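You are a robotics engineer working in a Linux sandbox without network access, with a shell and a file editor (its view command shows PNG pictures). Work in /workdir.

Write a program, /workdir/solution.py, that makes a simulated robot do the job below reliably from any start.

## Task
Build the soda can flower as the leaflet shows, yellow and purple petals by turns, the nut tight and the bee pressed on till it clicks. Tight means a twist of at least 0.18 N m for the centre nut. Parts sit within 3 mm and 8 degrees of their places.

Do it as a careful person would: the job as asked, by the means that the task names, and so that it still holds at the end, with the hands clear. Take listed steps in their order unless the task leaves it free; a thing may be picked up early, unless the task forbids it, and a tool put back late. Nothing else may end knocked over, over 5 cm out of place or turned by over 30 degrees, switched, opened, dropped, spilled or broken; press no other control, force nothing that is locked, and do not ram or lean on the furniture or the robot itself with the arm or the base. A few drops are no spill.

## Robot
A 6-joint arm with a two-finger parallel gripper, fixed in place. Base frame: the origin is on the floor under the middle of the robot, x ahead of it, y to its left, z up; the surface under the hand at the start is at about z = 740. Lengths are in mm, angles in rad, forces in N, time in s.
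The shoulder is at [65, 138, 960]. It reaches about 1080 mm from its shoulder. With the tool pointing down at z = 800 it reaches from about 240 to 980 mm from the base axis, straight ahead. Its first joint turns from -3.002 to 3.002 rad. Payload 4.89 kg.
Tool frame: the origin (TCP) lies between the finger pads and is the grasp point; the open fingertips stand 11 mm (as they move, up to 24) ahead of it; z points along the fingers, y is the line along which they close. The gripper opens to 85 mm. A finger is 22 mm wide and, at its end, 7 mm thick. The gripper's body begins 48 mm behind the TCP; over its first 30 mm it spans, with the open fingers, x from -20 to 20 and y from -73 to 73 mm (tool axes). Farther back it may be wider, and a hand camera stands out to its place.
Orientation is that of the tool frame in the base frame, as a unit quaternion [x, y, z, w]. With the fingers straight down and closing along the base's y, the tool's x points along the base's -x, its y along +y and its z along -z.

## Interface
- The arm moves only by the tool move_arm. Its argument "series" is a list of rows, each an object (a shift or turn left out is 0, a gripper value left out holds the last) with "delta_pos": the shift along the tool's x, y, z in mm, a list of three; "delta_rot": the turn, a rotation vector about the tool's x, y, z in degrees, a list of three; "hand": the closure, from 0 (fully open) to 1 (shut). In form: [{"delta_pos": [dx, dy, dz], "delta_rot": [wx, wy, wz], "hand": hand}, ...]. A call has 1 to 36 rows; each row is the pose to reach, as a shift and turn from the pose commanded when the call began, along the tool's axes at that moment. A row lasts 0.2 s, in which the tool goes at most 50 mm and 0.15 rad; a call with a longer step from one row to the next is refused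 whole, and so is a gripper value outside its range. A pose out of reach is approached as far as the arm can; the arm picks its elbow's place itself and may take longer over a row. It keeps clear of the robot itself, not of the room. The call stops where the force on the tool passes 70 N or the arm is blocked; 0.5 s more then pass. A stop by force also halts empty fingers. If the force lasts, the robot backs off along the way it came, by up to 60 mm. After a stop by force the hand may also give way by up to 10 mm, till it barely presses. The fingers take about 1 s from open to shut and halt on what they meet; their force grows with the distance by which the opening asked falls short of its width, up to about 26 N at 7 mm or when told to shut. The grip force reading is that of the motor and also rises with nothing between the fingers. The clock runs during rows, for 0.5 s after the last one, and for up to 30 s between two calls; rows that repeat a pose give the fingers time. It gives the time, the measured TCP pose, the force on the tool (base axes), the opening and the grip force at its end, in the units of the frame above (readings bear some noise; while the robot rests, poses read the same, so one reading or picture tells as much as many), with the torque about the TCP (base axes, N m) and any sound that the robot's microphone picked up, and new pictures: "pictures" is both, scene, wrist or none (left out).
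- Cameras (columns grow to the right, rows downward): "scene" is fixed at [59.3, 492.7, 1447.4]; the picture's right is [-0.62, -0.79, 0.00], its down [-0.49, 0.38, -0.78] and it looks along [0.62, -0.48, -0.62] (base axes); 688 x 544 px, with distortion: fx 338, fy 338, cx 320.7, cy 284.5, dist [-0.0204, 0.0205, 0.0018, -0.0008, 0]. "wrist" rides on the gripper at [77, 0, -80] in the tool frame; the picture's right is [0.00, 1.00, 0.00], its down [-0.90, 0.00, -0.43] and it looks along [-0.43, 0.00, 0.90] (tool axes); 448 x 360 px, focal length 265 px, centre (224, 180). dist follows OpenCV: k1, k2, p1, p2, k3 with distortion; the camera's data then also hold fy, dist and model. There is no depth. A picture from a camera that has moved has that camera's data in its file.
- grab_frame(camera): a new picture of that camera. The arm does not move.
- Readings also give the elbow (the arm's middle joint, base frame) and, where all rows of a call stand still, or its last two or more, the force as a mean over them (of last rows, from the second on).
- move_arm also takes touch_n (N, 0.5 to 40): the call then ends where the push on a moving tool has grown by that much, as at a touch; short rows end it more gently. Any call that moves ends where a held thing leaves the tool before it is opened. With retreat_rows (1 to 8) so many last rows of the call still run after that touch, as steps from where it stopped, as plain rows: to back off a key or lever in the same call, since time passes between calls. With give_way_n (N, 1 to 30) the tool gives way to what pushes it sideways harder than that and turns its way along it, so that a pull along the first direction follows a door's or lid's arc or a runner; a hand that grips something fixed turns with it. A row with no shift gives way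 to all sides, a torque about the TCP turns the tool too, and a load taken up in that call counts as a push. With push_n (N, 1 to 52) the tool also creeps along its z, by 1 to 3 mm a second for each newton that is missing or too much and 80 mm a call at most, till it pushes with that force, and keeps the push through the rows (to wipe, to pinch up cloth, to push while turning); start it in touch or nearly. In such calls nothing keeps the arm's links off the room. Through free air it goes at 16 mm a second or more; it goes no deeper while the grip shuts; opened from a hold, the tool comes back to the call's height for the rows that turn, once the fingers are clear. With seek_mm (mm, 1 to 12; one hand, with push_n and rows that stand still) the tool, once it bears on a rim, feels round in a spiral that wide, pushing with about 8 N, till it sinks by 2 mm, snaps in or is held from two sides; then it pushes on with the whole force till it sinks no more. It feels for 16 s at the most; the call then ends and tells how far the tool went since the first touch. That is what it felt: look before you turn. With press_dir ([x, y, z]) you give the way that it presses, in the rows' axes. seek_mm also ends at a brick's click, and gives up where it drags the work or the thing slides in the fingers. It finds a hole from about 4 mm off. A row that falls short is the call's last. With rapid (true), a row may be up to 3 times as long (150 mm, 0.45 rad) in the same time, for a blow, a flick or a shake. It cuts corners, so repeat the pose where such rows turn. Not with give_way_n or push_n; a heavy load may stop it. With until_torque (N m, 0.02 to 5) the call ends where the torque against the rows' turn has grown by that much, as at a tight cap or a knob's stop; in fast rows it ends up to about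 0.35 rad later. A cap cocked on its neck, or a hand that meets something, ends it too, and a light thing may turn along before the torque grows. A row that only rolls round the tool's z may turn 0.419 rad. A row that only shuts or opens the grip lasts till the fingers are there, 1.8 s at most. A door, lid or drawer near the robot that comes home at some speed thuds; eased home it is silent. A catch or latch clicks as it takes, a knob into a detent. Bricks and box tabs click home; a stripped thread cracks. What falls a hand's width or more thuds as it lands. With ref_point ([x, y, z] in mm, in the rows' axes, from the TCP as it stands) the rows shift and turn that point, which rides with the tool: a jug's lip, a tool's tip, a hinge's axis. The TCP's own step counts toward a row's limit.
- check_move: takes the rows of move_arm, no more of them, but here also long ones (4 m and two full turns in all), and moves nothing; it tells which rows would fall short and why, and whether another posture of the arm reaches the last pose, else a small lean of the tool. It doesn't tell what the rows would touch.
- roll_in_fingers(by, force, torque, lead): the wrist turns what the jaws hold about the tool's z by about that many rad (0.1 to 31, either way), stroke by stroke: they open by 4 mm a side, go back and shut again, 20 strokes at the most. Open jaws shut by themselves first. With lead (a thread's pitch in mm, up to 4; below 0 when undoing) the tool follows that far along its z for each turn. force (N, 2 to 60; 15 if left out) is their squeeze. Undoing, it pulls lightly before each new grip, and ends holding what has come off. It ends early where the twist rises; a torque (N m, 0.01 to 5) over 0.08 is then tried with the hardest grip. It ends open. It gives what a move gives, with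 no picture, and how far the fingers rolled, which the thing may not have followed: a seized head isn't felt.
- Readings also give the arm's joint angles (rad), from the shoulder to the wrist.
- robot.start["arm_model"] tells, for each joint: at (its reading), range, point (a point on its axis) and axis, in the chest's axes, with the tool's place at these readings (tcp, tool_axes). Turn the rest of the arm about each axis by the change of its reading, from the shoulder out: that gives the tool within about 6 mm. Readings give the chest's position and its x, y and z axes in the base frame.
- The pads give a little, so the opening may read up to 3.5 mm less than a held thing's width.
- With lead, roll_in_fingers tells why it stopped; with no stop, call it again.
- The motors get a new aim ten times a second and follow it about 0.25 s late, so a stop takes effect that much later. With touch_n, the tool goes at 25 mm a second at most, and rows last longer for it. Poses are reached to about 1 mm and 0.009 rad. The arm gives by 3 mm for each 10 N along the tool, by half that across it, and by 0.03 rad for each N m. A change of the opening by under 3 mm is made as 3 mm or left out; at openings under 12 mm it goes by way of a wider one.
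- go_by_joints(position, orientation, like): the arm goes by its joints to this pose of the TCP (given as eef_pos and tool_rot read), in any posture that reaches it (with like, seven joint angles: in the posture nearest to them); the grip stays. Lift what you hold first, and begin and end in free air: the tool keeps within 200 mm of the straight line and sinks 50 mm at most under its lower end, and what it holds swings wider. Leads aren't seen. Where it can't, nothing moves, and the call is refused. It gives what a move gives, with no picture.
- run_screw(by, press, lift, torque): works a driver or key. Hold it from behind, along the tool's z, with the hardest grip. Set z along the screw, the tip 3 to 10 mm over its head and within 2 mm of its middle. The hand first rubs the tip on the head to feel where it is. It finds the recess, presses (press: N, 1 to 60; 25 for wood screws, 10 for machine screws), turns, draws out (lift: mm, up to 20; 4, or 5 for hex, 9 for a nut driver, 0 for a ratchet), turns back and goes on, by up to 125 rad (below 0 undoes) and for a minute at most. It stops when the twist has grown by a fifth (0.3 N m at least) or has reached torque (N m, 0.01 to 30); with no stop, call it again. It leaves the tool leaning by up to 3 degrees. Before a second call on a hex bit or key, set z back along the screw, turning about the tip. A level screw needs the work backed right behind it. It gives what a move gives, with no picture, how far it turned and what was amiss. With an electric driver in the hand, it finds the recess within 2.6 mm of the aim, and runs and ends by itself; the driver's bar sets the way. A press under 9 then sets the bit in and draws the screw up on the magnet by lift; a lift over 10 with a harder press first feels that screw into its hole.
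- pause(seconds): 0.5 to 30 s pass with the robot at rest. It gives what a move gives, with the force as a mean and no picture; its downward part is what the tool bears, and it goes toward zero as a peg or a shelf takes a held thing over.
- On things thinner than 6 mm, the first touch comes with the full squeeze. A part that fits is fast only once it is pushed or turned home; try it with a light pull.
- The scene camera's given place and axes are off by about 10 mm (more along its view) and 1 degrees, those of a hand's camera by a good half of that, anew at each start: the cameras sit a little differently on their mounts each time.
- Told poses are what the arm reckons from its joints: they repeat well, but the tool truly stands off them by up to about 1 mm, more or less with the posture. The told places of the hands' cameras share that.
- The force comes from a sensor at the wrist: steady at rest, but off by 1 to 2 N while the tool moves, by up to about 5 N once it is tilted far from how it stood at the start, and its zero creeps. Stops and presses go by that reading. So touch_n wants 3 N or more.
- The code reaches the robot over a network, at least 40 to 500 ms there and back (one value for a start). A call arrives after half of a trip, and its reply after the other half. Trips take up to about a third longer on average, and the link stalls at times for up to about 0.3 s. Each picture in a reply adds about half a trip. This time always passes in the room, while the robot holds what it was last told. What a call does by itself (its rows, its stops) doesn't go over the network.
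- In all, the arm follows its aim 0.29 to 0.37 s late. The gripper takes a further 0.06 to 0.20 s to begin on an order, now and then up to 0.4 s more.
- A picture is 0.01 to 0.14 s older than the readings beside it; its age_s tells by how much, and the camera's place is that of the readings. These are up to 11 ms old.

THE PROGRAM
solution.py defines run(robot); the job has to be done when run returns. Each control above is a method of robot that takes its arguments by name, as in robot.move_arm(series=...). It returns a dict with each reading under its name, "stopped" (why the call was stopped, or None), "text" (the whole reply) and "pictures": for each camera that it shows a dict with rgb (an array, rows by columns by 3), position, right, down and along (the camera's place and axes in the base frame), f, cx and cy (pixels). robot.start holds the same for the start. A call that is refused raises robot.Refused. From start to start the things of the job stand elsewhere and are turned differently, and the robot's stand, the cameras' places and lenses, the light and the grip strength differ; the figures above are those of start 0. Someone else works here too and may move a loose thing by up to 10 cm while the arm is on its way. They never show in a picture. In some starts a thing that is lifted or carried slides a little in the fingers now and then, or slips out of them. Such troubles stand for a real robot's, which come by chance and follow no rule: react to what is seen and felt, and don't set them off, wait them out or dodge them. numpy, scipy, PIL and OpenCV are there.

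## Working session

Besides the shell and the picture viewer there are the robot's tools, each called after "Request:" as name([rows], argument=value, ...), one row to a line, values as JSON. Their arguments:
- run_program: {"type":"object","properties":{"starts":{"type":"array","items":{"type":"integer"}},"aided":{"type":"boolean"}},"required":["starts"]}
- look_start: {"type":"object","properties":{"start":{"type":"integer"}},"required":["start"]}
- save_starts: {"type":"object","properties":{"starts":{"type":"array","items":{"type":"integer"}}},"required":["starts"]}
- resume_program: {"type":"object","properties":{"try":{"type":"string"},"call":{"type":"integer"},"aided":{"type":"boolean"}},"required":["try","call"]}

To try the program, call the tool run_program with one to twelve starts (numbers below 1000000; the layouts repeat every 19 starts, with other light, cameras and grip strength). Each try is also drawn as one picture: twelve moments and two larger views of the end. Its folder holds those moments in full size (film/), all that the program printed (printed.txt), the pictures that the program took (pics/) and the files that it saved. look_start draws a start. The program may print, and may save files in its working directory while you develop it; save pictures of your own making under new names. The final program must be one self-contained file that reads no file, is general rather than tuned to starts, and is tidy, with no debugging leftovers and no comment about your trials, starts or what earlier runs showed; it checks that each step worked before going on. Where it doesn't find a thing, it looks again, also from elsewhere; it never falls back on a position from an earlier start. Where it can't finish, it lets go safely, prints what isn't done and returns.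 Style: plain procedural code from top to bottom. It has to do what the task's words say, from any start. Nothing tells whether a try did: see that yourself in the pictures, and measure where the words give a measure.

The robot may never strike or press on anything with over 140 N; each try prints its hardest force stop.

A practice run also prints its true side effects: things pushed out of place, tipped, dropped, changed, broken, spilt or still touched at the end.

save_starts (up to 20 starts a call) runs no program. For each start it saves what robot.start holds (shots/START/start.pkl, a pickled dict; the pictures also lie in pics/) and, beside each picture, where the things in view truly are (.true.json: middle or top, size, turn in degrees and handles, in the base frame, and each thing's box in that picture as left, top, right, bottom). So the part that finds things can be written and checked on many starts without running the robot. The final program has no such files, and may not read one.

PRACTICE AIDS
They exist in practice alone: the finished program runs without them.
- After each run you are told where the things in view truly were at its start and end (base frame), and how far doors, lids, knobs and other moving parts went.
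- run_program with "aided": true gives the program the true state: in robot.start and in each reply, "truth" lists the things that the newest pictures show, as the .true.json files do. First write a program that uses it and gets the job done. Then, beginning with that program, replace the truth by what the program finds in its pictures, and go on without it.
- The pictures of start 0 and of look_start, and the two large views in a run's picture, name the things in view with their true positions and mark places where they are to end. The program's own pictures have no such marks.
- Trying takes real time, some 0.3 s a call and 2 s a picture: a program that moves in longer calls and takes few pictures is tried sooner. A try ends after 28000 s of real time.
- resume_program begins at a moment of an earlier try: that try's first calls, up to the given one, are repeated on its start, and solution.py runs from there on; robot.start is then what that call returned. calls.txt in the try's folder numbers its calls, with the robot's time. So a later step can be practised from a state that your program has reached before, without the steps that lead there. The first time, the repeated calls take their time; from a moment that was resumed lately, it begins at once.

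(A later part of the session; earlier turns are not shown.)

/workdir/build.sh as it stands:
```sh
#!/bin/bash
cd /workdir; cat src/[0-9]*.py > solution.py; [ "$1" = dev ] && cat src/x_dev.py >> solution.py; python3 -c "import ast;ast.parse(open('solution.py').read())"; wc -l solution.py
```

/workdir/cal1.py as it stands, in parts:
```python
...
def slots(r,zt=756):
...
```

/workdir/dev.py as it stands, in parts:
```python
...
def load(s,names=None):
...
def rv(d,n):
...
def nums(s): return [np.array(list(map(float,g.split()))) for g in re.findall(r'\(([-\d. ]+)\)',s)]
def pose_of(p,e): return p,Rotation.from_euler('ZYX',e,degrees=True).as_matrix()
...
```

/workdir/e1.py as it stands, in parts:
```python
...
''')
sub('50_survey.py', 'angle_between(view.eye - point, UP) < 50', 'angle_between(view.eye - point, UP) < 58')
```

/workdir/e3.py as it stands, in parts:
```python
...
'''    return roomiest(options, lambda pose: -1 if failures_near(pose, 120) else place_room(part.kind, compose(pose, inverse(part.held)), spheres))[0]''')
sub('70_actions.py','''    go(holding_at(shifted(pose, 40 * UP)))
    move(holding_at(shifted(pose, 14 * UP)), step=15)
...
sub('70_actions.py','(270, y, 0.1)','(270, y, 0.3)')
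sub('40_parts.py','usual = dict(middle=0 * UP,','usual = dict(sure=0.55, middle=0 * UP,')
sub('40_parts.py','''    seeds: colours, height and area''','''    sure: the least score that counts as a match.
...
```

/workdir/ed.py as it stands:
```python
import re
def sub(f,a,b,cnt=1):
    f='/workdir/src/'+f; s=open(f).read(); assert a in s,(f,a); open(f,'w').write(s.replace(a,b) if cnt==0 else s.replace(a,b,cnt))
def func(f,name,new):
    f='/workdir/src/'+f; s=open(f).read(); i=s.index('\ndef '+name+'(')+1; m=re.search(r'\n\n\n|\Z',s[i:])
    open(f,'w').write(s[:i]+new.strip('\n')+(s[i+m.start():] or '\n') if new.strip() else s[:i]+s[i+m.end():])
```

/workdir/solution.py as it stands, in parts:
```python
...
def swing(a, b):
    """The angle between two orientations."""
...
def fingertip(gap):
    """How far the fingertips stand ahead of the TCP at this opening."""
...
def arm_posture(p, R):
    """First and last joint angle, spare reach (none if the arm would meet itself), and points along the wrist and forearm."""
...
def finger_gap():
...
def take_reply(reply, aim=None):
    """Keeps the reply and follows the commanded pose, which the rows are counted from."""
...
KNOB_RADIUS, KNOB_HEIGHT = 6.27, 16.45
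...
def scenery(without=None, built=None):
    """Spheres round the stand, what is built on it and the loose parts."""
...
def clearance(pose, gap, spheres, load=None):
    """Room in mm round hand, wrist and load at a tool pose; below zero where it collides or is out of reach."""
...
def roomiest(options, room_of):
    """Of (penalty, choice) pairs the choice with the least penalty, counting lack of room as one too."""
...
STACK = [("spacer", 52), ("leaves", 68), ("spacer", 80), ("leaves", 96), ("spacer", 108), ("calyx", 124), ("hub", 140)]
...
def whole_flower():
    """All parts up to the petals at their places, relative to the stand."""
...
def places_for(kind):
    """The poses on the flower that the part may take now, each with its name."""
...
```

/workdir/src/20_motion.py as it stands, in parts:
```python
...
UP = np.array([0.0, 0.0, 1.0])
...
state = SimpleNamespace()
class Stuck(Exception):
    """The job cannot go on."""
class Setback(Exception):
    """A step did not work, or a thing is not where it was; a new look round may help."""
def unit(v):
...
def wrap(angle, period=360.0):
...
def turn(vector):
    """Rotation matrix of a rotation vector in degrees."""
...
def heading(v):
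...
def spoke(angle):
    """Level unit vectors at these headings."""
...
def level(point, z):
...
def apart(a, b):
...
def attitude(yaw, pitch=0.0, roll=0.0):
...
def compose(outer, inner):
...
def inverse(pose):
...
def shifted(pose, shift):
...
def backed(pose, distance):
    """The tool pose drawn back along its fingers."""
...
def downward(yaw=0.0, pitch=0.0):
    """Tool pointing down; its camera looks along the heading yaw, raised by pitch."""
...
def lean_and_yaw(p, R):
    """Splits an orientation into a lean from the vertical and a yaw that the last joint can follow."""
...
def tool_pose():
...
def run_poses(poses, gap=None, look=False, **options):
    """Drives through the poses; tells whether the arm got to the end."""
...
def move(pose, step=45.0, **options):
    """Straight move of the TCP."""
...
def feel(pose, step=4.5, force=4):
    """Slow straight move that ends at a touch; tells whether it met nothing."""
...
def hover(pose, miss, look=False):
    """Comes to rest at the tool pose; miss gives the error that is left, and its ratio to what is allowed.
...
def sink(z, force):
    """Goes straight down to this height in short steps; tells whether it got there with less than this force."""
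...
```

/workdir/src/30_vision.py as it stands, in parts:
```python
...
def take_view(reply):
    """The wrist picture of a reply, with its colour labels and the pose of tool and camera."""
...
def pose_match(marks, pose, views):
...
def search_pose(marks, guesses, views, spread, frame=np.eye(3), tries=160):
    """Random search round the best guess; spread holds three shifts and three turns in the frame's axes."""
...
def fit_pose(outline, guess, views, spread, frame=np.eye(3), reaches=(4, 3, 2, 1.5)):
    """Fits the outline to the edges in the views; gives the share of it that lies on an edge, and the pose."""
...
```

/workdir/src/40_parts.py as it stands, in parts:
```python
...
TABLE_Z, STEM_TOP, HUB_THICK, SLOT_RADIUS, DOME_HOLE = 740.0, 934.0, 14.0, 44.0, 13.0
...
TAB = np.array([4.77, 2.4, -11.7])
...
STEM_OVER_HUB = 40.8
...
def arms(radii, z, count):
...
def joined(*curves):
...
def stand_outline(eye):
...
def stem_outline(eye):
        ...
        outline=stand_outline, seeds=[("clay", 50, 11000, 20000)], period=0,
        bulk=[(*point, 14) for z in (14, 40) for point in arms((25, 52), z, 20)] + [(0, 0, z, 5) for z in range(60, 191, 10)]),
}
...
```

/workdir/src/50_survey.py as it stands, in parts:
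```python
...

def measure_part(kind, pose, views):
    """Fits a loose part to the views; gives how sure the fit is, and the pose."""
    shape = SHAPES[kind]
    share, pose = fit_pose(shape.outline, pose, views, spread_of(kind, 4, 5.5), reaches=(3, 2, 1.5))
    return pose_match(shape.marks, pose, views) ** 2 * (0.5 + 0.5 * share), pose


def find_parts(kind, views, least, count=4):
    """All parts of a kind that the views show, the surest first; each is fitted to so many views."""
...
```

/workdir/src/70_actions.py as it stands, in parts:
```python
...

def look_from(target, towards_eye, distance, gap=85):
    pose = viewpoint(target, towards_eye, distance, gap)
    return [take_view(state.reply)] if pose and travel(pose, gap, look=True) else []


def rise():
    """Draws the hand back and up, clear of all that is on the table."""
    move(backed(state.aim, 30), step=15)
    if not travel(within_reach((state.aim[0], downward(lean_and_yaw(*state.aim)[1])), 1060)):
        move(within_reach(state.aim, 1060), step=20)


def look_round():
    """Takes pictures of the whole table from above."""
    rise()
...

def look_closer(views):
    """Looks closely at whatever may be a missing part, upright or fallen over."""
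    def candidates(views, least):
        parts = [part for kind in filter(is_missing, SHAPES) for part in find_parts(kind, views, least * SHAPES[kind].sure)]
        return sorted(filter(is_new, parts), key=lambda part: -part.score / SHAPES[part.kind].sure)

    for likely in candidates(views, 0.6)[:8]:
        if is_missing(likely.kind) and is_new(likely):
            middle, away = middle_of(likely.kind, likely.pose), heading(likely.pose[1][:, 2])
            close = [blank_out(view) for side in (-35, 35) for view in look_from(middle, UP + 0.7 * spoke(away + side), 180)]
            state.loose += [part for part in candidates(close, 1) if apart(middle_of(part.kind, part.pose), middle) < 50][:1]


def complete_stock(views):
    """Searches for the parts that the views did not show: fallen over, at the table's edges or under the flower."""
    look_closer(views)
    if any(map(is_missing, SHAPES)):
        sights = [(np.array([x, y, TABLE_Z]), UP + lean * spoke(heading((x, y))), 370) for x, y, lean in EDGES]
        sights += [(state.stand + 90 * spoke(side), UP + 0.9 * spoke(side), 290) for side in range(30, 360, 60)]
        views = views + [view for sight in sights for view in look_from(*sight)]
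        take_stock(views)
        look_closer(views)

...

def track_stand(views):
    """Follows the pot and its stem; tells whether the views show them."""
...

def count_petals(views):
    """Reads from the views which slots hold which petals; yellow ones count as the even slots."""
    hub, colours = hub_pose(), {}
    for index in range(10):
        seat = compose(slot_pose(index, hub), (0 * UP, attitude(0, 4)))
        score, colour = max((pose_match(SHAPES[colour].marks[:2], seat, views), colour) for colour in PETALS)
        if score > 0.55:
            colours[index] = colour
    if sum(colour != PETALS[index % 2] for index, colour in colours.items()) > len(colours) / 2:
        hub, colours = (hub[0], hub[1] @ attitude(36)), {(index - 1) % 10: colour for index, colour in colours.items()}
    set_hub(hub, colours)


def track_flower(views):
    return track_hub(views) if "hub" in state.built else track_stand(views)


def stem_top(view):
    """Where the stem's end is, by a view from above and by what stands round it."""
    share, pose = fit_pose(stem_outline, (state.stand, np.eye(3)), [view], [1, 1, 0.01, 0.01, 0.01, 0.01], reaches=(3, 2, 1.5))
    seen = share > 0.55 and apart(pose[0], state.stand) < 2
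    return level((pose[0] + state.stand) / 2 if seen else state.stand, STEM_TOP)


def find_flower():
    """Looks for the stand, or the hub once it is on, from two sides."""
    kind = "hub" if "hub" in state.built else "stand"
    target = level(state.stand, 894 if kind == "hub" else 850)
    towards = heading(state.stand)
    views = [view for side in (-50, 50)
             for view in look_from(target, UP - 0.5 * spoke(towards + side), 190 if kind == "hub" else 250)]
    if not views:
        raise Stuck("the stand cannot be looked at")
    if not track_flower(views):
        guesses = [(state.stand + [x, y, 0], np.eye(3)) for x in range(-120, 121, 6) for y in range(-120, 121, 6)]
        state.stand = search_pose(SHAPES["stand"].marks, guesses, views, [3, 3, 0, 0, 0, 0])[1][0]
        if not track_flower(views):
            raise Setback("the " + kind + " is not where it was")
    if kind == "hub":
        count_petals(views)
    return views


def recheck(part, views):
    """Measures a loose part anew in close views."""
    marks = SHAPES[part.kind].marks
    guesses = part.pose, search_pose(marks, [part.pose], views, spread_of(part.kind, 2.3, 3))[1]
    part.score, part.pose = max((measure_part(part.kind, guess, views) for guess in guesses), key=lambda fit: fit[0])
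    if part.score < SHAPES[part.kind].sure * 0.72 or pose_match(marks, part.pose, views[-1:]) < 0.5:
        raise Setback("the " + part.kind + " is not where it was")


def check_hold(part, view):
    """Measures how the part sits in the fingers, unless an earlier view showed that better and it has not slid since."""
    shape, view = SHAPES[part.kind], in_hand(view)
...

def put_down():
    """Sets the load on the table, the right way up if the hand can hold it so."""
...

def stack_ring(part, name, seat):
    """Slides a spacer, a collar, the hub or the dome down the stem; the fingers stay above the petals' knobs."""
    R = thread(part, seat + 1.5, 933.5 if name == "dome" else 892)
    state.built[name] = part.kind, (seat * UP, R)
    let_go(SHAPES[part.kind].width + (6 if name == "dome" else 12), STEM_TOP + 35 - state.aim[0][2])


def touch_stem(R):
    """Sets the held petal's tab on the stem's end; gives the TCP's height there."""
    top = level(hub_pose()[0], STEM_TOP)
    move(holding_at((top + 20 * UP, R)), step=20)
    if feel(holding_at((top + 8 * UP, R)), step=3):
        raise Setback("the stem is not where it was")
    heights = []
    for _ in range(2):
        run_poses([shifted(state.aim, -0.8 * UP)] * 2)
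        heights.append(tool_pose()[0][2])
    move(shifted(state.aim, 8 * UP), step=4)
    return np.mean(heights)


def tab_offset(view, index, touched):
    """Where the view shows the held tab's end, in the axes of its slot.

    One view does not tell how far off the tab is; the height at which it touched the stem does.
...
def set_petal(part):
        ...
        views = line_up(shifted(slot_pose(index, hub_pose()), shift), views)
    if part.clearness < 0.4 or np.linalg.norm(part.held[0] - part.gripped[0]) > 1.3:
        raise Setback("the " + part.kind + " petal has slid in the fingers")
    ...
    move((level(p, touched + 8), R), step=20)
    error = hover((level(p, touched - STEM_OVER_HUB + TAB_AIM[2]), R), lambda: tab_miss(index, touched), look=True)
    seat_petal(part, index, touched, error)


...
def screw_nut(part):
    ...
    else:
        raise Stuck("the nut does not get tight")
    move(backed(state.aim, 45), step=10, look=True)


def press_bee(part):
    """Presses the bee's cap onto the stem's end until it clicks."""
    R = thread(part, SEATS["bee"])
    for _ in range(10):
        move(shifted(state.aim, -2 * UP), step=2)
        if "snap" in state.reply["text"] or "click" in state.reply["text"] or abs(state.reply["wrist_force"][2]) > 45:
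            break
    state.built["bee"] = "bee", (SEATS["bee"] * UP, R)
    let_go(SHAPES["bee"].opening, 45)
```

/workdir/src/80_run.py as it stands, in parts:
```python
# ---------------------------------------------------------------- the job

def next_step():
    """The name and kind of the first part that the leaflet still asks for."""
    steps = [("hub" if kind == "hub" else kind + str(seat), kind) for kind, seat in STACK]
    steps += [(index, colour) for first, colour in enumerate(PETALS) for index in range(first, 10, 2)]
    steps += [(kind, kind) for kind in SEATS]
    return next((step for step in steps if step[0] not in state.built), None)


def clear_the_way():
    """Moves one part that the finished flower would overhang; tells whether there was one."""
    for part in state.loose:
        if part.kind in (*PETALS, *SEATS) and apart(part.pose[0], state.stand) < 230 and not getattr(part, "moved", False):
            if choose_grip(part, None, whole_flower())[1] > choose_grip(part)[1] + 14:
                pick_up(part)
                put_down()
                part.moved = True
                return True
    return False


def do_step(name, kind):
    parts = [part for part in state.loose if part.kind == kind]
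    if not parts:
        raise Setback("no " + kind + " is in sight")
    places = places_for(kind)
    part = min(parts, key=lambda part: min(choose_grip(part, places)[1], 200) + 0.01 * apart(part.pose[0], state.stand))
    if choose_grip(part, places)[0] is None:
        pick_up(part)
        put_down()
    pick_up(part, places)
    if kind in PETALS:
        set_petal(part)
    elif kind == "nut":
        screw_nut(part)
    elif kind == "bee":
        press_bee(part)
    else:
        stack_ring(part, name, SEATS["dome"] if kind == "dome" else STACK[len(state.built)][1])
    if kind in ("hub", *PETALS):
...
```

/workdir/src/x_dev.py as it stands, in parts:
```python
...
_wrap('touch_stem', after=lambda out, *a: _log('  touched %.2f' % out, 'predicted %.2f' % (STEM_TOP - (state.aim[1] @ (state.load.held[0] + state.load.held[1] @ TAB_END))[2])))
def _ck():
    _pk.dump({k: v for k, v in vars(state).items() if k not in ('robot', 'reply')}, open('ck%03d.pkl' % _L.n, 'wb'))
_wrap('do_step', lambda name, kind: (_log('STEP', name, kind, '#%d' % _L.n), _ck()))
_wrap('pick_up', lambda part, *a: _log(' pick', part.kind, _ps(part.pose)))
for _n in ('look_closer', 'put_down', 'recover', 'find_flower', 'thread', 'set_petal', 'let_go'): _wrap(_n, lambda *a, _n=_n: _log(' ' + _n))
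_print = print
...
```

```bash
cd /workdir && cat > e2.py <<'EOF'
from ed import sub, func
A='70_actions.py'
sub('40_parts.py', 'for z in (14, 40) for point in arms((25, 52), z, 20)]', 'for z, rim in ((14, 44), (40, 52)) for point in arms((25, rim), z, 20)]')
func(A, 'look_from', '''def look_from(target, towards_eye, distance, gap=85):
    pose = viewpoint(target, towards_eye, distance, gap)
    return [take_view(state.reply)] if pose and travel(pose, gap, look=True) else []
''')
func(A, 'rise', '''def rise():
    """Draws the hand back and up, clear of all that is on the table."""
    move(backed(state.aim, 30), step=15)
    for _ in range(3):
        if travel(within_reach((state.aim[0], downward(lean_and_yaw(*state.aim)[1])), 1060)):
            return
        feel(backed(state.aim, 50), force=6)
    feel(within_reach(state.aim, 1060), force=8)
''')
func(A, 'look_closer', '''def candidates(views, least):
    """The missing parts, upright or fallen over, that the views seem to show; the likeliest first."""
    parts = [part for kind in filter(is_missing, SHAPES) for part in find_parts(kind, views, least * SHAPES[kind].sure)]
    return sorted(filter(is_new, parts), key=lambda part: -part.score / SHAPES[part.kind].sure)


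def look_at(middle, away, within=50):
    """Looks closely at a place on the table from two sides; tells whether a missing part lies there."""
    close = [blank_out(view) for side in (-35, 35) for view in look_from(middle, UP + 0.7 * spoke(away + side), 180)]
    found = [part for part in candidates(close, 1) if apart(middle_of(part.kind, part.pose), middle) < within][:1]
    state.loose += found
    return bool(found)


def look_closer(views):
    """Looks closely at whatever may be a missing part."""
    for likely in candidates(views, 0.6)[:8]:
        if is_missing(likely.kind) and is_new(likely):
            look_at(middle_of(likely.kind, likely.pose), heading(likely.pose[1][:, 2]))
''')
func(A, 'track_stand', '''def edge_share(outline, pose, views):
    """How much of the outline lies on edges in the views, at this very pose."""
    return fit_pose(outline, pose, views, [0.3] * 6, reaches=(1.5,))[0]


def track_stand(views):
    """Follows the pot and its stem; tells whether the views, and the newest by itself, show them."""
    guess = state.stand, np.eye(3)
    outline = unblocked(lambda eye: joined(stand_outline(eye), stem_outline(eye)), guess, in_the_way(views[0]))
    share, pose = fit_pose(outline, guess, views, [3, 3, 0.3, 0.01, 0.01, 0.01])
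    if min(share, edge_share(outline, pose, views[-1:])) < 0.3:
        return False
    state.stand = level(pose[0], TABLE_Z)
    return True
''')
func(A, 'find_flower', '''def find_flower():
    """Looks for the stand, or the hub once it is on, from two sides; gives the views."""
    kind = "hub" if "hub" in state.built else "stand"
    height, distance, marks = (894, 190, SHAPES[kind].marks[::2]) if kind == "hub" else (850, 250, SHAPES[kind].marks)
    for _ in range(3):
        views = [view for side in (-50, 50)
                 for view in look_from(level(state.stand, height), UP - 0.5 * spoke(heading(state.stand) + side), distance)]
        if views and track_flower(views):
            if kind == "hub":
                count_petals(views)
            return views
        wide = look_from(level(state.stand, height), UP - 0.3 * spoke(heading(state.stand)), 310)
        foot = hub_pose()[0] if kind == "hub" else state.stand
        guesses = [(foot + [x, y, 0], np.eye(3)) for x in range(-130, 131, 5) for y in range(-130, 131, 5)]
        if wide:
            state.stand = level(search_pose(marks, guesses, wide, [3, 3, 0, 0, 0, 0])[1][0], TABLE_Z)
    raise Setback("the " + kind + " is not to be found")
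''')
func(A, 'recheck', '''def recheck(part, views):
    """Measures a loose part anew in close views; one that was found again after a doubt is doubted less."""
    shape, views = SHAPES[part.kind], list(map(blank_out, views))
    guesses = part.pose, search_pose(shape.marks, [part.pose], views, spread_of(part.kind, 2.3, 3))[1]
    score, pose = max((measure_part(part.kind, guess, views) for guess in guesses), key=lambda fit: fit[0])
    newest = max(pose_match(shape.marks, pose, views[-1:]) / 0.5, edge_share(shape.outline, pose, views[-1:]) / 0.35)
    if min(score / (0.72 * shape.sure), newest) < 0.7 ** failures_near(part.pose, 10):
        state.failed.append(part.pose)
        raise Setback("the " + part.kind + " is not where it was")
    part.score, part.pose = score, pose
''')
func(A, 'put_down', '''def find_again(middle, away, within):
    if not look_at(middle, away, within):
        raise Setback("a part is not where it was left")


def put_down():
    """Sets the load on the table, the right way up if the hand can hold it so, and looks how it lies."""
    part = state.load
    pose = resting_place(part)
    if pose is None:
        raise Stuck("there is no room to set the " + part.kind + " down")
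    state.failed.append(pose)
    go(holding_at(shifted(pose, 40 * UP)))
    go(holding_at(shifted(pose, 14 * UP)))
    state.failed.pop()
    feel(holding_at(pose), step=3)
    let_go(SHAPES[part.kind].opening, 40)
    middle = middle_of(part.kind, pose)
    find_again(level(middle, TABLE_Z + 10), heading(-middle), 60)


def push_out(part):
    """Slides a part that cannot be gripped where it lies into the open, with shut fingers."""
    push = choose_push(part)
    if push is None:
        raise Setback("the " + part.kind + " cannot be reached where it lies")
    tool, stroke = push
    state.failed.append(tool)
    go(backed(tool, 70), 0)
    if feel(tool):
        feel(shifted(tool, stroke), force=7)
        move(shifted(state.aim, -6 * unit(stroke)), step=6)
    move(backed(state.aim, 30), step=10)
    state.loose.remove(part)
    middle = level(part.pose[0] + stroke - 12 * unit(stroke), TABLE_Z + 10)
    find_again(middle, heading(middle - state.stand), 110)


def shift_part(part):
    """Brings a part to a better place on the table, or turns it the right way up."""
    state.shifts += 1
    if state.shifts > 24:
        raise Stuck("the " + part.kind + " does not come to lie well")
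    if choose_grip(part)[0] is None:
        push_out(part)
    else:
        pick_up(part)
        put_down()
''')
func(A, 'touch_stem', '''def touch_stem(R):
    """Sets the held petal's tab on the stem's end, unless the bee is on; gives the TCP's height there."""
    top = level(hub_pose()[0], STEM_TOP - TAB[2])
    expected = holding_at((top, R))[0][2]
    if "bee" in state.built:
        return expected
    move(holding_at((top + 8 * UP, R)), step=20)
    feel(holding_at((top - 6 * UP, R)), step=3)
    heights = []
    for _ in range(2):
        run_poses([shifted(state.aim, -0.8 * UP)] * 2)
        heights.append(tool_pose()[0][2])
    move(holding_at((top + 8 * UP, R)), step=4)
    if abs(np.mean(heights) - expected) > 3:
        raise Setback("the petal's tab did not meet the stem where it should")
    return np.mean(heights)
''')
func(A, 'seat_petal', '')
sub(A, '''    seat_petal(part, index, touched, error)
''', '''    if not sink(touched - STEM_OVER_HUB + TAB[2] + 0.55, 2.0):
        move(shifted(state.aim, 20 * UP), step=3)
        raise Setback("the " + part.kind + " petal did not go into its slot")
    state.built[index] = part.kind, shifted(slot_pose(index, hub_pose()), -state.stand)
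    let_go(18.5, 30)
''')
sub(A, '    error = hover((level(p, touched - STEM', '    hover((level(p, touched - STEM')
sub(A, 'part.gripped[0]) > 1.3:', 'part.gripped[0]) > 3.5:')
func(A, 'press_bee', '''def press_bee(part):
    """Presses the bee's cap onto the stem's end until it clicks."""
    clicks = state.clicks
    R = thread(part, SEATS["bee"])
    for _ in range(16):
        if state.clicks == clicks and abs(state.reply["wrist_force"][2]) < 48:
            move(shifted(state.aim, -2 * UP), step=2)
    if state.clicks == clicks:
        move(shifted(state.aim, 40 * UP), step=5)
        raise Setback("the bee did not click")
    state.built["bee"] = "bee", (SEATS["bee"] * UP, R)
    let_go(SHAPES["bee"].opening, 45)
''')
EOF
python3 e2.py; sed -n '/^def set_petal/,/^def screw_nut/p' src/70_actions.py; cat > t73.py <<'EOF'
from t72 import *
# lying petal: multi-start
vs=[rv('035/52',n) for n in (28,29)]
pose=pose_of(np.array([566.0,383.1,745.8]),[-68.6,-14,-89.8]); K='petal on its side'
for y in (0,-9,9,-18,18,27):
    g=(pose[0],turn([0,0,y])@pose[1]); share,p=fit_pose(SHAPES[K].outline,g,vs,spread_of(K,4,5.5),reaches=(3,2,1.5))
    print(y,round(share,2),round(pose_match(SHAPES[K].marks,p,vs),2),p[0].round(1),round(heading(p[1][:,0]),1))
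# ring check in the let_go picture
for S in (0,8,12,13,29,44,53):
    d='061/%d'%S; L=open(f'runs/061_start{S}/log.txt').read().split('\n'); out=[]
    steps=[(l.split()[1],int(l.split('#')[1])) for l in L if l.startswith('STEP')]
    for (name,_),(nxt,n) in zip(steps,steps[1:]):
        if name==nxt or name[0].isdigit() or name=='hub': continue
        ck(d,n)
        if name not in state.built: continue
        kind,pose=state.built[name]; pose=shifted(pose,state.stand)
        try: v=rv(d,n)
        except Exception: continue
        best=max((fit_pose(SHAPES[kind].outline,(pose[0],turn([0,0,y])@pose[1]),[v],[.5,.5,1.5,.5,.5,4 if SHAPES[kind].period else .01]) for y in ((0,-8,8) if SHAPES[kind].period else (0,))),key=lambda f:f[0])
        out.append('%s %.2f dz%.1f dy%.0f'%(name,best[0],best[1][0][2]-pose[0][2],heading(pose[1].T@best[1][1][:,0])))
    print(S,*out,sep=' | ')
EOF
python3 t73.py
```

```text
def set_petal(part):
    """Lowers the held petal's tab into a free slot of its colour without touching the hub, which would shake out the others."""
    index, seat = best_place(places_for(part.kind), 0, imbalance)
    for angle in (0, -50, 50, 180):
        pose = shifted(seat, 55 * spoke(36 * index + angle + heading(hub_pose()[1][:, 0])) + 62 * UP)
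        if part.clearness < 0.75 and place_room(part.kind, holding_at(pose), scenery()) > 5:
            show_load(pose)
    views, across = [], seat[1][:, 1]
    for shift in (45 * UP + 22 * across, 45 * UP - 22 * across, 62 * UP):
        views = line_up(shifted(slot_pose(index, hub_pose()), shift), views)
    if part.clearness < 0.4 or np.linalg.norm(part.held[0] - part.gripped[0]) > 3.5:
        raise Setback("the " + part.kind + " petal has slid in the fingers")
    seat = slot_pose(index, hub_pose())
    touched = touch_stem(seat[1])
    p, R = holding_at(shifted(seat, seat[1] @ TAB_AIM))
    move((level(p, touched + 8), R), step=20)
    hover((level(p, touched - STEM_OVER_HUB + TAB_AIM[2]), R), lambda: tab_miss(index, touched), look=True)
    if not sink(touched - STEM_OVER_HUB + TAB[2] + 0.55, 2.0):
        move(shifted(state.aim, 20 * UP), step=3)
        raise Setback("the " + part.kind + " petal did not go into its slot")
    state.built[index] = part.kind, shifted(slot_pose(index, hub_pose()), -state.stand)
    let_go(18.5, 30)


def screw_nut(part):
0 0.36 0.78 [567.3 383.1 746.8] -66.4
-9 0.24 0.63 [566.7 382.9 745.2] -78.5
9 0.34 0.79 [566.7 383.8 746.7] -59.5
-18 0.34 0.54 [567.2 382.4 745.7] -87.9
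18 0.83 0.78 [566.  384.9 746.8] -49.7
27 0.72 0.78 [566.  384.7 746.7] -48.8
0 | spacer52 0.77 dz0.8 dy-0 | leaves68 0.80 dz0.1 dy-0 | spacer80 0.77 dz0.2 dy-0 | leaves96 0.81 dz-0.1 dy-0 | spacer108 0.68 dz0.7 dy-0 | calyx124 0.83 dz-0.1 dy1
8 | spacer52 0.73 dz0.4 dy-0 | leaves68 0.52 dz-0.1 dy11 | spacer80 0.68 dz1.8 dy0 | leaves96 0.69 dz1.6 dy-6 | spacer108 0.59 dz0.4 dy-0 | calyx124 0.70 dz-0.1 dy2
12 | spacer52 0.73 dz1.0 dy0 | leaves68 0.85 dz1.0 dy0 | spacer80 0.73 dz0.2 dy-0 | leaves96 0.85 dz0.6 dy0 | spacer108 0.73 dz0.4 dy-0 | calyx124 0.79 dz-0.6 dy-0 | dome 0.64 dz0.0 dy0 | nut 0.85 dz-0.2 dy0
13 | spacer52 0.66 dz0.8 dy-0 | leaves68 0.81 dz0.7 dy-1 | spacer80 0.68 dz0.3 dy-0 | leaves96 0.74 dz1.4 dy-3 | spacer108 0.66 dz1.3 dy0 | calyx124 0.78 dz-0.0 dy2 | dome 0.73 dz-0.2 dy0 | nut 0.69 dz-0.1 dy-0
29 | spacer52 0.73 dz0.5 dy0 | leaves68 0.83 dz0.4 dy0 | spacer80 0.84 dz0.6 dy-0 | leaves96 0.85 dz2.0 dy-0 | spacer108 0.70 dz1.0 dy0 | calyx124 0.83 dz-0.8 dy4
44 | spacer52 0.68 dz0.0 dy-0 | leaves68 0.78 dz1.7 dy-12 | spacer80 0.61 dz-0.3 dy-0 | leaves96 0.80 dz1.4 dy-6 | spacer108 0.73 dz0.2 dy0 | calyx124 0.78 dz1.2 dy14 | dome 0.66 dz0.3 dy0 | nut 0.67 dz-0.2 dy-0
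53 | spacer52 0.73 dz1.6 dy0 | leaves68 0.83 dz1.1 dy7 | spacer80 0.70 dz0.4 dy-0 | leaves96 0.82 dz0.6 dy-0 | spacer108 0.64 dz1.4 dy-0 | calyx124 0.83 dz0.7 dy-4
```

```bash
cd /workdir && cat > t74.py <<'EOF'
from t72 import *
def lean(index,views):
    seat=slot_pose(index,hub_pose()); fits=[]
    others=np.vstack([spheres_of(k,shifted(p,state.stand)) for n,(k,p) in state.built.items() if n!=index]); others=others[others[:,2]>seat[0][2]+4]
    for pitch,z in ((2,0),(9,3),(-6,2)):
        guess=compose(seat,(z*UP,attitude(0,pitch)))
        fits.append(fit_pose(unblocked(petal_outline,guess,others),guess,views,[.5,.5,2,1.5,4,2],seat[1]))
    share,pose=max(fits,key=lambda f:f[0]); p,R=compose(inverse(seat),pose)
    return share,p[2],Rotation.from_matrix(R).as_euler('ZYX',degrees=True)[1]
for d in sys.argv[1:]:
    L=open('runs/%s/log.txt'%d.replace('/','_start')).read().split('\n')
    steps=[(l.split()[1],int(l.split('#')[1])) for l in L if l.startswith('STEP')]
    n=[n for name,n in steps if name=='dome'][-1]; ck(d,n); views=[rv(d,n-1),rv(d,n)]
    T=[t for t in views[1].truth+views[0].truth if 'petal' in t['name']]
    out=[]
    for i in range(10):
        y=heading(slot_pose(i,hub_pose())[1][:,0]); t=[t for t in T if abs(wrap(t['yaw']-y))<15]
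        out.append('%.2f z%.1f p%.1f'%lean(i,views)+(' [%d/%d]'%(t[0]['centre'][2],t[0]['tilt']) if t else ''))
    print(d,*out,sep=' | ')
EOF
python3 t74.py 061/12 061/44 035/39 035/41 035/43 035/49 035/53 035/54
```

```text
061/12 | 0.92 z0.4 p1.4 [895/1] | 0.96 z0.6 p1.3 [895/1] | 0.92 z0.7 p1.4 [895/1] | 0.92 z1.2 p2.7 | 0.98 z0.4 p1.8 [895/1] | 0.98 z0.5 p1.6 | 0.99 z0.4 p1.1 [895/1] | 0.98 z-0.0 p1.9 [895/1] | 0.98 z0.1 p1.5 [895/1] | 0.94 z0.1 p0.9
061/44 | 0.94 z0.9 p5.2 [894/5] | 0.87 z0.3 p-0.2 [895/1] | 0.99 z0.6 p1.6 [895/1] | 0.97 z0.5 p1.4 [895/1] | 0.99 z0.9 p4.7 [894/5] | 0.95 z0.8 p2.2 | 0.97 z0.8 p4.9 [894/5] | 0.93 z0.7 p1.7 | 0.92 z0.4 p1.6 [895/1] | 0.91 z0.8 p4.8
035/39 | 0.93 z1.0 p4.8 [894/5] | 0.74 z1.1 p5.0 [894/5] | 0.98 z0.9 p6.0 [894/5] | 0.90 z1.1 p5.0 | 0.89 z1.1 p3.2 [894/5] | 0.87 z1.2 p4.8 | 0.95 z1.4 p5.8 [894/5] | 0.95 z1.5 p5.3 [894/5] | 0.91 z1.3 p5.0 [894/5] | 0.83 z0.9 p4.8
035/41 | 0.91 z0.8 p5.0 [894/5] | 0.92 z0.6 p4.7 [894/4] | 0.96 z1.1 p4.9 [894/5] | 0.94 z1.2 p5.2 [894/5] | 0.97 z1.0 p4.8 [894/5] | 0.93 z0.8 p5.0 | 0.95 z1.0 p5.0 [894/5] | 0.94 z1.1 p4.6 | 0.90 z1.1 p4.9 [894/5] | 0.92 z1.0 p4.8
035/43 | 0.91 z1.1 p5.1 [894/5] | 0.91 z0.8 p5.0 | 0.90 z0.9 p5.2 [894/5] | 0.90 z0.9 p4.2 | 0.96 z1.2 p4.9 [894/5] | 0.93 z1.0 p4.9 [894/5] | 0.97 z1.0 p5.1 [894/5] | 0.97 z1.2 p6.3 [894/5] | 0.96 z1.1 p5.0 [894/5] | 0.90 z1.5 p5.2
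035/49 | 0.92 z0.2 p6.4 [894/5] | 0.49 z-0.1 p8.0 | 0.94 z0.7 p6.0 [894/5] | 0.39 z-2.9 p4.6 [894/5] | 0.51 z3.8 p2.1 [894/5] | 0.60 z3.4 p-0.4 | 0.94 z0.8 p5.2 [894/5] | 0.90 z1.0 p5.1 | 0.97 z0.8 p4.9 [894/5] | 0.66 z0.6 p3.5 [894/5]
035/53 | 0.95 z1.3 p5.5 [894/5] | 0.91 z0.9 p5.0 [894/5] | 0.96 z1.1 p5.4 [894/5] | 0.89 z1.0 p4.2 | 0.96 z1.0 p5.1 [894/5] | 0.92 z1.0 p4.9 [894/5] | 0.98 z0.7 p5.6 [894/5] | 0.91 z0.9 p5.0 [894/5] | 0.96 z1.1 p5.1 [894/5] | 0.90 z1.2 p5.1
035/54 | 0.94 z0.9 p5.3 [894/5] | 0.94 z0.8 p4.8 [894/5] | 0.96 z0.5 p5.2 [894/5] | 0.90 z0.5 p4.9 | 0.97 z1.0 p4.9 [894/5] | 0.66 z5.3 p13.1 [894/17] | 0.93 z0.8 p4.7 [894/5] | 0.94 z0.5 p4.7 [894/5] | 0.96 z5.8 p10.1 [896/10] | 0.93 z0.7 p4.6
```

```bash
cd /workdir && cat > e3.py <<'EOF'
from ed import sub, func
A='70_actions.py'
func('50_survey.py', 'measure_part', '''def measure_part(kind, pose, views):
    """Fits a loose part to the views; gives how sure the fit is, and the pose."""
    shape, fits = SHAPES[kind], []
    for yaw in (0, -12, 12, -24, 24) if kind in TUMBLED else (0,):
        share, fitted = fit_pose(shape.outline, (pose[0], attitude(yaw) @ pose[1]), views, spread_of(kind, 4, 5.5), reaches=(3, 2, 1.5))
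        fits.append((pose_match(shape.marks, fitted, views) ** 2 * (0.5 + 0.5 * share), fitted))
    return max(fits, key=lambda fit: fit[0])
''')
func(A, 'count_petals', '''def count_petals(views):
    """Reads from the views which slots hold which petals; yellow ones count as the even slots."""
    hub, colours = hub_pose(), {}
    for index in range(10):
        seats = [compose(slot_pose(index, hub), (z * UP, attitude(0, pitch))) for z, pitch in ((0, 4), (5, 11))]
        score, colour = max((pose_match(SHAPES[colour].marks[:2], seat, views), colour) for colour in PETALS for seat in seats)
        if score > 0.55:
            colours[index] = colour
    if sum(colour != PETALS[index % 2] for index, colour in colours.items()) > len(colours) / 2:
        hub, colours = (hub[0], hub[1] @ attitude(36)), {(index - 1) % 10: colour for index, colour in colours.items()}
    set_hub(hub, colours)


def crooked_petals(views):
    """The poses of the petals that stand too high or askew in their slots."""
    crooked = []
    for index in [index for index in range(10) if index in state.built]:
        seat = slot_pose(index, hub_pose())
        guesses = [compose(seat, (z * UP, attitude(0, pitch))) for z, pitch in ((0, 2), (4, 10), (2, -6))]
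        share, pose = max((fit_pose(petal_outline, guess, views, [0.5, 0.5, 2, 1.5, 4, 2], seat[1]) for guess in guesses), key=lambda fit: fit[0])
        if share > 0.6 and (pose[0][2] - seat[0][2] > 2.8 or swing(pose[1], seat[1]) > 7.5):
            crooked.append(pose)
    return crooked


def is_seated(name, views):
    """Whether the views show a part of the stack at its place on the stem."""
    kind, pose = state.built[name]
    shape, (p, R) = SHAPES[kind], shifted(pose, state.stand)
    guesses = [(p, attitude(yaw) @ R) for yaw in ((0, -8, 8, -16, 16, -24, 24) if shape.period else (0,))]
    share, pose = max((fit_pose(shape.outline, guess, views, [0.5, 0.5, 1.5, 0.5, 0.5, 4]) for guess in guesses), key=lambda fit: fit[0])
    return share > 0.35 and abs(pose[0][2] - p[2]) < 3.5
''')
func(A, 'stack_ring', '''def stack_ring(part, name, seat):
    """Slides a spacer, a collar, the hub or the dome down the stem; the fingers stay above the petals' knobs."""
    R = thread(part, seat + 1.5, 933.5 if name == "dome" else 892)
    state.built[name] = part.kind, (seat * UP, R)
    let_go(SHAPES[part.kind].width + (6 if name == "dome" else 12), STEM_TOP + 35 - state.aim[0][2])
    if not (is_seated(name, [take_view(state.reply)]) or any(is_seated(name, [view]) for view in find_flower())):
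        del state.built[name]
        raise Setback("the " + part.kind + " is not at its place on the stem")
''')
sub(A, '''    move(backed(state.aim, 45), step=10, look=True)
''', '''    move(backed(state.aim, 45), step=10, look=True)
    if not (is_seated("nut", [take_view(state.reply)]) or is_seated("nut", find_flower())):
        del state.built["nut"]
        raise Stuck("the nut is tight, but not down on the dome")


def press_petal(pose):
    """Presses on a petal's knob with shut fingers; the hub has to be clamped by the nut."""
    top, spheres = pose[0] + KNOB_HEIGHT * pose[1][:, 2], scenery()
    tools = [(top + (fingertip(0) + 12) * UP, downward(heading(pose[1][:, 0]) + side)) for side in (90, 270, 0, 180)]
    tool, _ = roomiest([(abs(arm_posture(*tool)[1]) / 60, tool) for tool in tools], lambda tool: clearance(tool, 0, spheres))
    if tool:
        go(shifted(tool, 40 * UP), 0)
        feel(shifted(tool, -22 * UP), force=5)
        move(shifted(tool, 40 * UP), step=10)


def straighten_petals():
    """Presses home the petals that stand crooked; tells whether all sit well then."""
    for _ in range(3):
        crooked = crooked_petals(find_flower())
        if not crooked:
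            return True
        for pose in crooked:
            press_petal(pose)
    return False
''')
sub(A, '''        raise Stuck("the nut does not get tight")
''', '''        move(backed(state.aim, 45), step=10)
        del state.built["nut"]
        raise Stuck("the nut does not get tight")
''')
open('src/80_run.py', 'w').write('''# ---------------------------------------------------------------- the job

def steps_left():
    """The names and kinds of the parts that the leaflet still asks for, in its order."""
    steps = [("hub" if kind == "hub" else kind + str(seat), kind) for kind, seat in STACK]
    steps += [(index, colour) for first, colour in enumerate(PETALS) for index in range(first, 10, 2)]
    steps += [(kind, kind) for kind in SEATS]
    return [step for step in steps if step[0] not in state.built]


def gets_covered(part):
    """Whether the finished flower would be in the way of taking this part."""
    if part.kind not in (*PETALS, *SEATS) or apart(part.pose[0], state.stand) > 230 or len(steps_left()) < 4:
        return False
    return choose_grip(part, None, whole_flower())[1] > min(choose_grip(part)[1], 150) + 14


def tidy_up():
    """Stands tumbled parts up, and moves parts that lie too near the stand."""
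    while True:
        tumbled = sorted((part for part in state.loose if part.kind in TUMBLED), key=lambda part: choose_grip(part)[1])
        part = tumbled[0] if tumbled else next(filter(gets_covered, state.loose), None)
        if part is None or not tumbled and state.shifts > 12:
            return
        shift_part(part)


def do_step(name, kind):
    """Builds in one part of this kind, or first lays it so that it can be."""
    parts = [part for part in state.loose if part.kind == kind]
    if not parts:
        raise Setback("no " + kind + " is in sight")
    places = places_for(kind)
    part = min(parts, key=lambda part: min(choose_grip(part, places)[1], 200) + 0.01 * apart(part.pose[0], state.stand))
    if choose_grip(part, places)[0] is None:
        shift_part(part)
        tidy_up()
        return
    pick_up(part, places)
    if kind in PETALS:
        set_petal(part)
    elif kind == "nut":
        screw_nut(part)
    elif kind == "bee":
        press_bee(part)
    else:
        stack_ring(part, name, SEATS["dome"] if kind == "dome" else STACK[len(state.built)][1])
    if "nut" in state.built:
        state.straight = straighten_petals()
    elif "hub" in state.built:
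        find_flower()


def free_the_hand():
    """Lifts the hand clear and sets down what is still in it."""
    rise()
    if state.load and finger_gap() > 8:
        put_down()
    state.load = None


def look_afresh():
    """Finds the flower and all loose parts."""
    if state.axis is None:
        get_bearings()
        find_flower()
    else:
        views = look_round()
        find_flower()
        take_stock(views)
        complete_stock(views)


def build():
    """Does the leaflet's steps; after a setback it looks round and goes on from what it sees."""
    setbacks, lost = [], True
    while lost or steps_left():
        try:
            if lost:
                free_the_hand()
                look_afresh()
                tidy_up()
                lost = False
            else:
                do_step(*steps_left()[0])
        except Setback as setback:
            print("Setback:", setback)
            lost = True
            setbacks.append((len(state.built), str(setback)))
            if len(setbacks) > 20 or setbacks.count(setbacks[-1]) > 3:
                raise Stuck(setback)


def run(robot):
    state.robot, state.shoulder = robot, np.array(robot.start["chest position"]) + [60, 0, 0]
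    state.mount, state.tint, state.axis, state.stand, state.obstacles = np.zeros(6), None, None, 0 * UP, cKDTree([0 * UP])
    state.built, state.loose, state.load, state.failed = {}, [], None, []
    state.clicks, state.shifts, state.straight = 0, 0, False
    take_reply(robot.start)
    try:
        build()
        print("The flower is built." if state.straight else "Not done: a petal stands crooked in its slot.")
    except (Stuck, robot.Refused) as trouble:
        print("Stopped because", trouble)
        print("Not done:", ", ".join(kind for _, kind in steps_left()) or "the last check")
    try:
        free_the_hand()
    except (Stuck, Setback, robot.Refused) as trouble:
        print("On letting go:", trouble)
    rise()
''')
sub('x_dev.py', "'put_down', 'recover',", "'put_down', 'push_out', 'press_petal', 'look_afresh', 'tidy_up',")
sub('x_dev.py', "def _ck():", """_wrap('is_seated', _q(1), lambda out, name, v: (_q(-1)(), _log('  seated', name, out)))
_wrap('edge_share', _q(1), _q(-1))
_wrap('crooked_petals', _q(1), lambda out, v: (_q(-1)(), _log('  crooked', *map(_ps, out))))
_wrap('look_at', after=lambda out, m, *a: _log('  look_at', _r(m), out and state.loose[-1].kind + _ps(state.loose[-1].pose) + '%.2f' % state.loose[-1].score))
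def _ck():""")
sub('x_dev.py', "_wrap('pick_up',", "_wrap('shift_part', lambda part: (_log('SHIFT', part.kind, _ps(part.pose), '#%d' % _L.n), _ck()))\n_wrap('pick_up',")
EOF
python3 e3.py && sed -n '/^def pick_up/,/^def holding_at/p' src/70_actions.py | head -5; ./build.sh dev && python3 -m pyflakes solution.py 2>/dev/null | head; cat > t75.py <<'EOF'
from t72 import *
for d in ('061/12','061/44','035/54','035/49'):
    L=open('runs/%s/log.txt'%d.replace('/','_start')).read().split('\n')
    steps=[(l.split()[1],int(l.split('#')[1])) for l in L if l.startswith('STEP')]
    n=[n for name,n in steps if name=='dome'][-1]; ck(d,n); views=[rv(d,n-1),rv(d,n)]
    count_petals(views); c=crooked_petals(views); print(d,len(state.built),[p[0].round() for p in c])
    state.built['dome']='dome',(SEATS['dome']*UP,np.eye(3)); state.built['nut']='nut',(SEATS['nut']*UP,np.eye(3))
    for pose in c:
        top, spheres = pose[0] + KNOB_HEIGHT * pose[1][:, 2], scenery()
        print([round(clearance((top + (fingertip(0) + 12) * UP, downward(heading(pose[1][:, 0]) + side)),0,spheres),1) for side in (90,270,0,180)])
    print('absent dome/nut seated?',is_seated('dome',views),is_seated('nut',views))
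# hub check in let_go picture
for S in (0,8,12,13,29,44,53):
    d='061/%d'%S; L=open(f'runs/061_start{S}/log.txt').read().split('\n')
    steps=[(l.split()[1],int(l.split('#')[1])) for l in L if l.startswith('STEP')]
    n=[n for name,n in steps if name[0].isdigit()][0]; ck(d,n); print(S,is_seated('hub',[rv(d,n-2)]),is_seated('hub',[rv(d,n)]),end='; ')
EOF
python3 t75.py
```

```text
def pick_up(part, places=None):
    """Looks closely at the part, grips it and lifts it."""
    shape, views = SHAPES[part.kind], []
    grip = grip_pose(part, places)
    if shape.play or part.kind in TUMBLED:
1953 solution.py
061/12 17 []
absent dome/nut seated? True False
061/44 17 []
absent dome/nut seated? True True
035/54 17 [array([ 574., -241.,  900.]), array([ 645., -264.,  898.])]
[np.float64(28.2), np.float64(28.2), np.float64(28.1), np.float64(28.1)]
[np.float64(27.0), np.float64(27.0), np.float64(27.3), np.float64(27.3)]
absent dome/nut seated? True True
035/49 17 [array([500., -62., 893.])]
[np.float64(21.7), np.float64(21.7), np.float64(21.7), np.float64(21.7)]
absent dome/nut seated? True False
0 True True; 8 True True; 12 True True; 13 True True; 29 True True; 44 True True; 53 True True; 
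```

```bash
cd /workdir && python3 - <<'EOF'
from ed import sub
sub('70_actions.py','    return share > 0.35 and abs(pose[0][2] - p[2]) < 3.5','    return share > 0.35 and abs(pose[0][2] - p[2]) < 3.5 and pose_match(shape.marks[:1], pose, views) > 0.4')
EOF
cat > t76.py <<'EOF'
from t72 import *
for S in (0,8,12,13,29,44,53):
    d='061/%d'%S; L=open(f'runs/061_start{S}/log.txt').read().split('\n'); out=[]
    steps=[(l.split()[1],int(l.split('#')[1])) for l in L if l.startswith('STEP')]
    for (name,_),(nxt,n) in zip(steps,steps[1:]):
        if name==nxt or name[0].isdigit(): continue
        ck(d,n)
        if name not in state.built: continue
        kind,pose=state.built[name]; v=rv(d,n-2*(name=='hub'))
        out.append('%s %s %.2f'%(name,is_seated(name,[v]),pose_match(SHAPES[kind].marks[:1],shifted(pose,state.stand),[v])))
    print(S,*out,sep=' | ')
EOF
python3 t76.py; python3 t75.py | grep absent
```

```text
0 | spacer52 True 0.84 | leaves68 True 0.84 | spacer80 True 0.84 | leaves96 True 0.95 | spacer108 True 1.00 | calyx124 True 1.00 | hub True 0.95
8 | spacer52 True 0.76 | leaves68 True 0.46 | spacer80 True 0.84 | leaves96 True 0.89 | spacer108 True 0.92 | calyx124 True 1.00 | hub True 1.00
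12 | spacer52 True 0.84 | leaves68 True 0.73 | spacer80 True 0.84 | leaves96 True 0.78 | spacer108 True 0.92 | calyx124 True 1.00 | hub True 0.95 | dome True 1.00 | nut True 0.92
13 | spacer52 True 0.84 | leaves68 True 0.73 | spacer80 True 0.84 | leaves96 True 0.68 | spacer108 True 0.84 | calyx124 True 1.00 | hub True 0.95 | dome True 1.00 | nut True 0.92
29 | spacer52 True 0.84 | leaves68 True 0.78 | spacer80 True 0.84 | leaves96 True 0.73 | spacer108 True 0.84 | calyx124 True 0.94 | hub True 1.00
44 | spacer52 True 0.84 | leaves68 True 0.41 | spacer80 True 0.84 | leaves96 True 0.89 | spacer108 True 0.92 | calyx124 True 0.94 | hub True 0.95 | dome True 1.00 | nut True 0.84
53 | spacer52 True 0.84 | leaves68 True 0.78 | spacer80 True 0.84 | leaves96 True 0.78 | spacer108 True 0.84 | calyx124 True 1.00 | hub True 1.00
absent dome/nut seated? False False
absent dome/nut seated? False False
absent dome/nut seated? False False
absent dome/nut seated? False False
```

```bash
cd /workdir && python3 - <<'EOF'
from ed import sub, func
sub('70_actions.py','pose, views) > 0.4','pose, views) > 0.25')
sub('70_actions.py','    state.loose.remove(part)\n','    state.loose = [other for other in state.loose if other is not part]\n',0)
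func('80_run.py','free_the_hand','''def free_the_hand():
    """Sets down what is still in the hand."""
    if state.load and finger_gap() > 8:
        rise()
        put_down()
    state.load = None
''')
EOF
cat > t77.py <<'EOF'
from dev import *
rows=[]
for S in (0,8,12,13,29,44,53):
    L=open(f'runs/061_start{S}/log.txt').read().split('\n'); recs=pickle.load(open(f'runs/061_start{S}/rec.pkl','rb'))
    P=[l for l in L if l.startswith('PROBE')]
    for rec,l in zip(recs,P):
        c,res=nums(l)[:2]; s=1 if rec['held'][1][0,1]>0 else -1
        rows.append((S,s,len(rec['built'])-7,*c,np.ptp(res[5:]),np.ptp(res[:5]),rec['clear'],rec['held'][0][1],rec['held'][0][0]-rec['gripped'][0][0]))
A=np.array(rows)
for s in (1,-1):
    B=A[A[:,1]==s]; print(s,len(B),'r',np.median(B[:,3]).round(2),B[:,3].std().round(2),'t',np.median(B[:,4]).round(2),B[:,4].std().round(2))
for S in (0,8,12,13,29,44,53):
    B=A[A[:,0]==S]; print(S,' '.join('%s(%.2f %.2f)'%('+' if b[1]>0 else '-',b[3],b[4]) for b in B))
print('corr r*s vs held y',np.corrcoef(A[:,3]*A[:,1],A[:,8])[0,1],'t*s vs dx',np.corrcoef(A[:,4]*A[:,1],A[:,9])[0,1])
EOF
python3 t77.py
```

```text
1 27 r 0.12 0.26 t 0.14 0.35
-1 31 r 0.1 0.16 t 0.07 0.28
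0 +(0.04 0.35) +(-0.49 0.19) +(0.28 -0.01) +(0.74 0.90) -(-0.12 0.02) -(-0.13 0.08)
8 -(0.21 -0.24) +(0.28 -0.06) +(0.22 0.01) +(-0.16 -0.24) -(0.15 0.01) +(0.09 -0.18) +(-0.01 0.48) -(0.17 0.33)
12 +(-0.08 -0.04) -(0.09 0.11) -(0.08 -0.24) -(0.04 -0.12) -(0.14 0.02) -(0.22 0.14) -(0.20 0.39) -(0.30 0.15) -(0.10 -0.90) +(-0.20 0.90)
13 +(0.20 0.25) +(-0.22 0.58) -(0.17 -0.10) -(-0.00 0.24) -(0.07 -0.04) -(0.17 -0.24) -(0.04 0.51) -(0.08 0.09) +(0.09 -0.40) +(0.31 0.53)
29 +(0.12 0.42) +(-0.05 0.07) +(-0.32 0.40) -(0.01 0.09) -(0.26 -0.14)
44 +(0.26 0.05) +(0.24 0.17) -(0.48 0.24) -(-0.02 -0.02) -(0.00 0.28) +(0.49 0.14) -(0.07 0.37) -(0.02 0.11) +(0.19 0.84) +(0.31 0.29)
53 +(0.19 -0.16) +(-0.18 0.05) -(0.37 0.07) -(-0.24 -0.01) +(-0.23 -0.14) -(0.46 0.03) +(0.27 -0.28) -(0.45 0.26) -(0.12 -0.60)
corr r*s vs held y 0.37450146746651186 t*s vs dx 0.014563846394675626
```

```bash
cd /workdir && ./build.sh dev
```

```text
1953 solution.py
```

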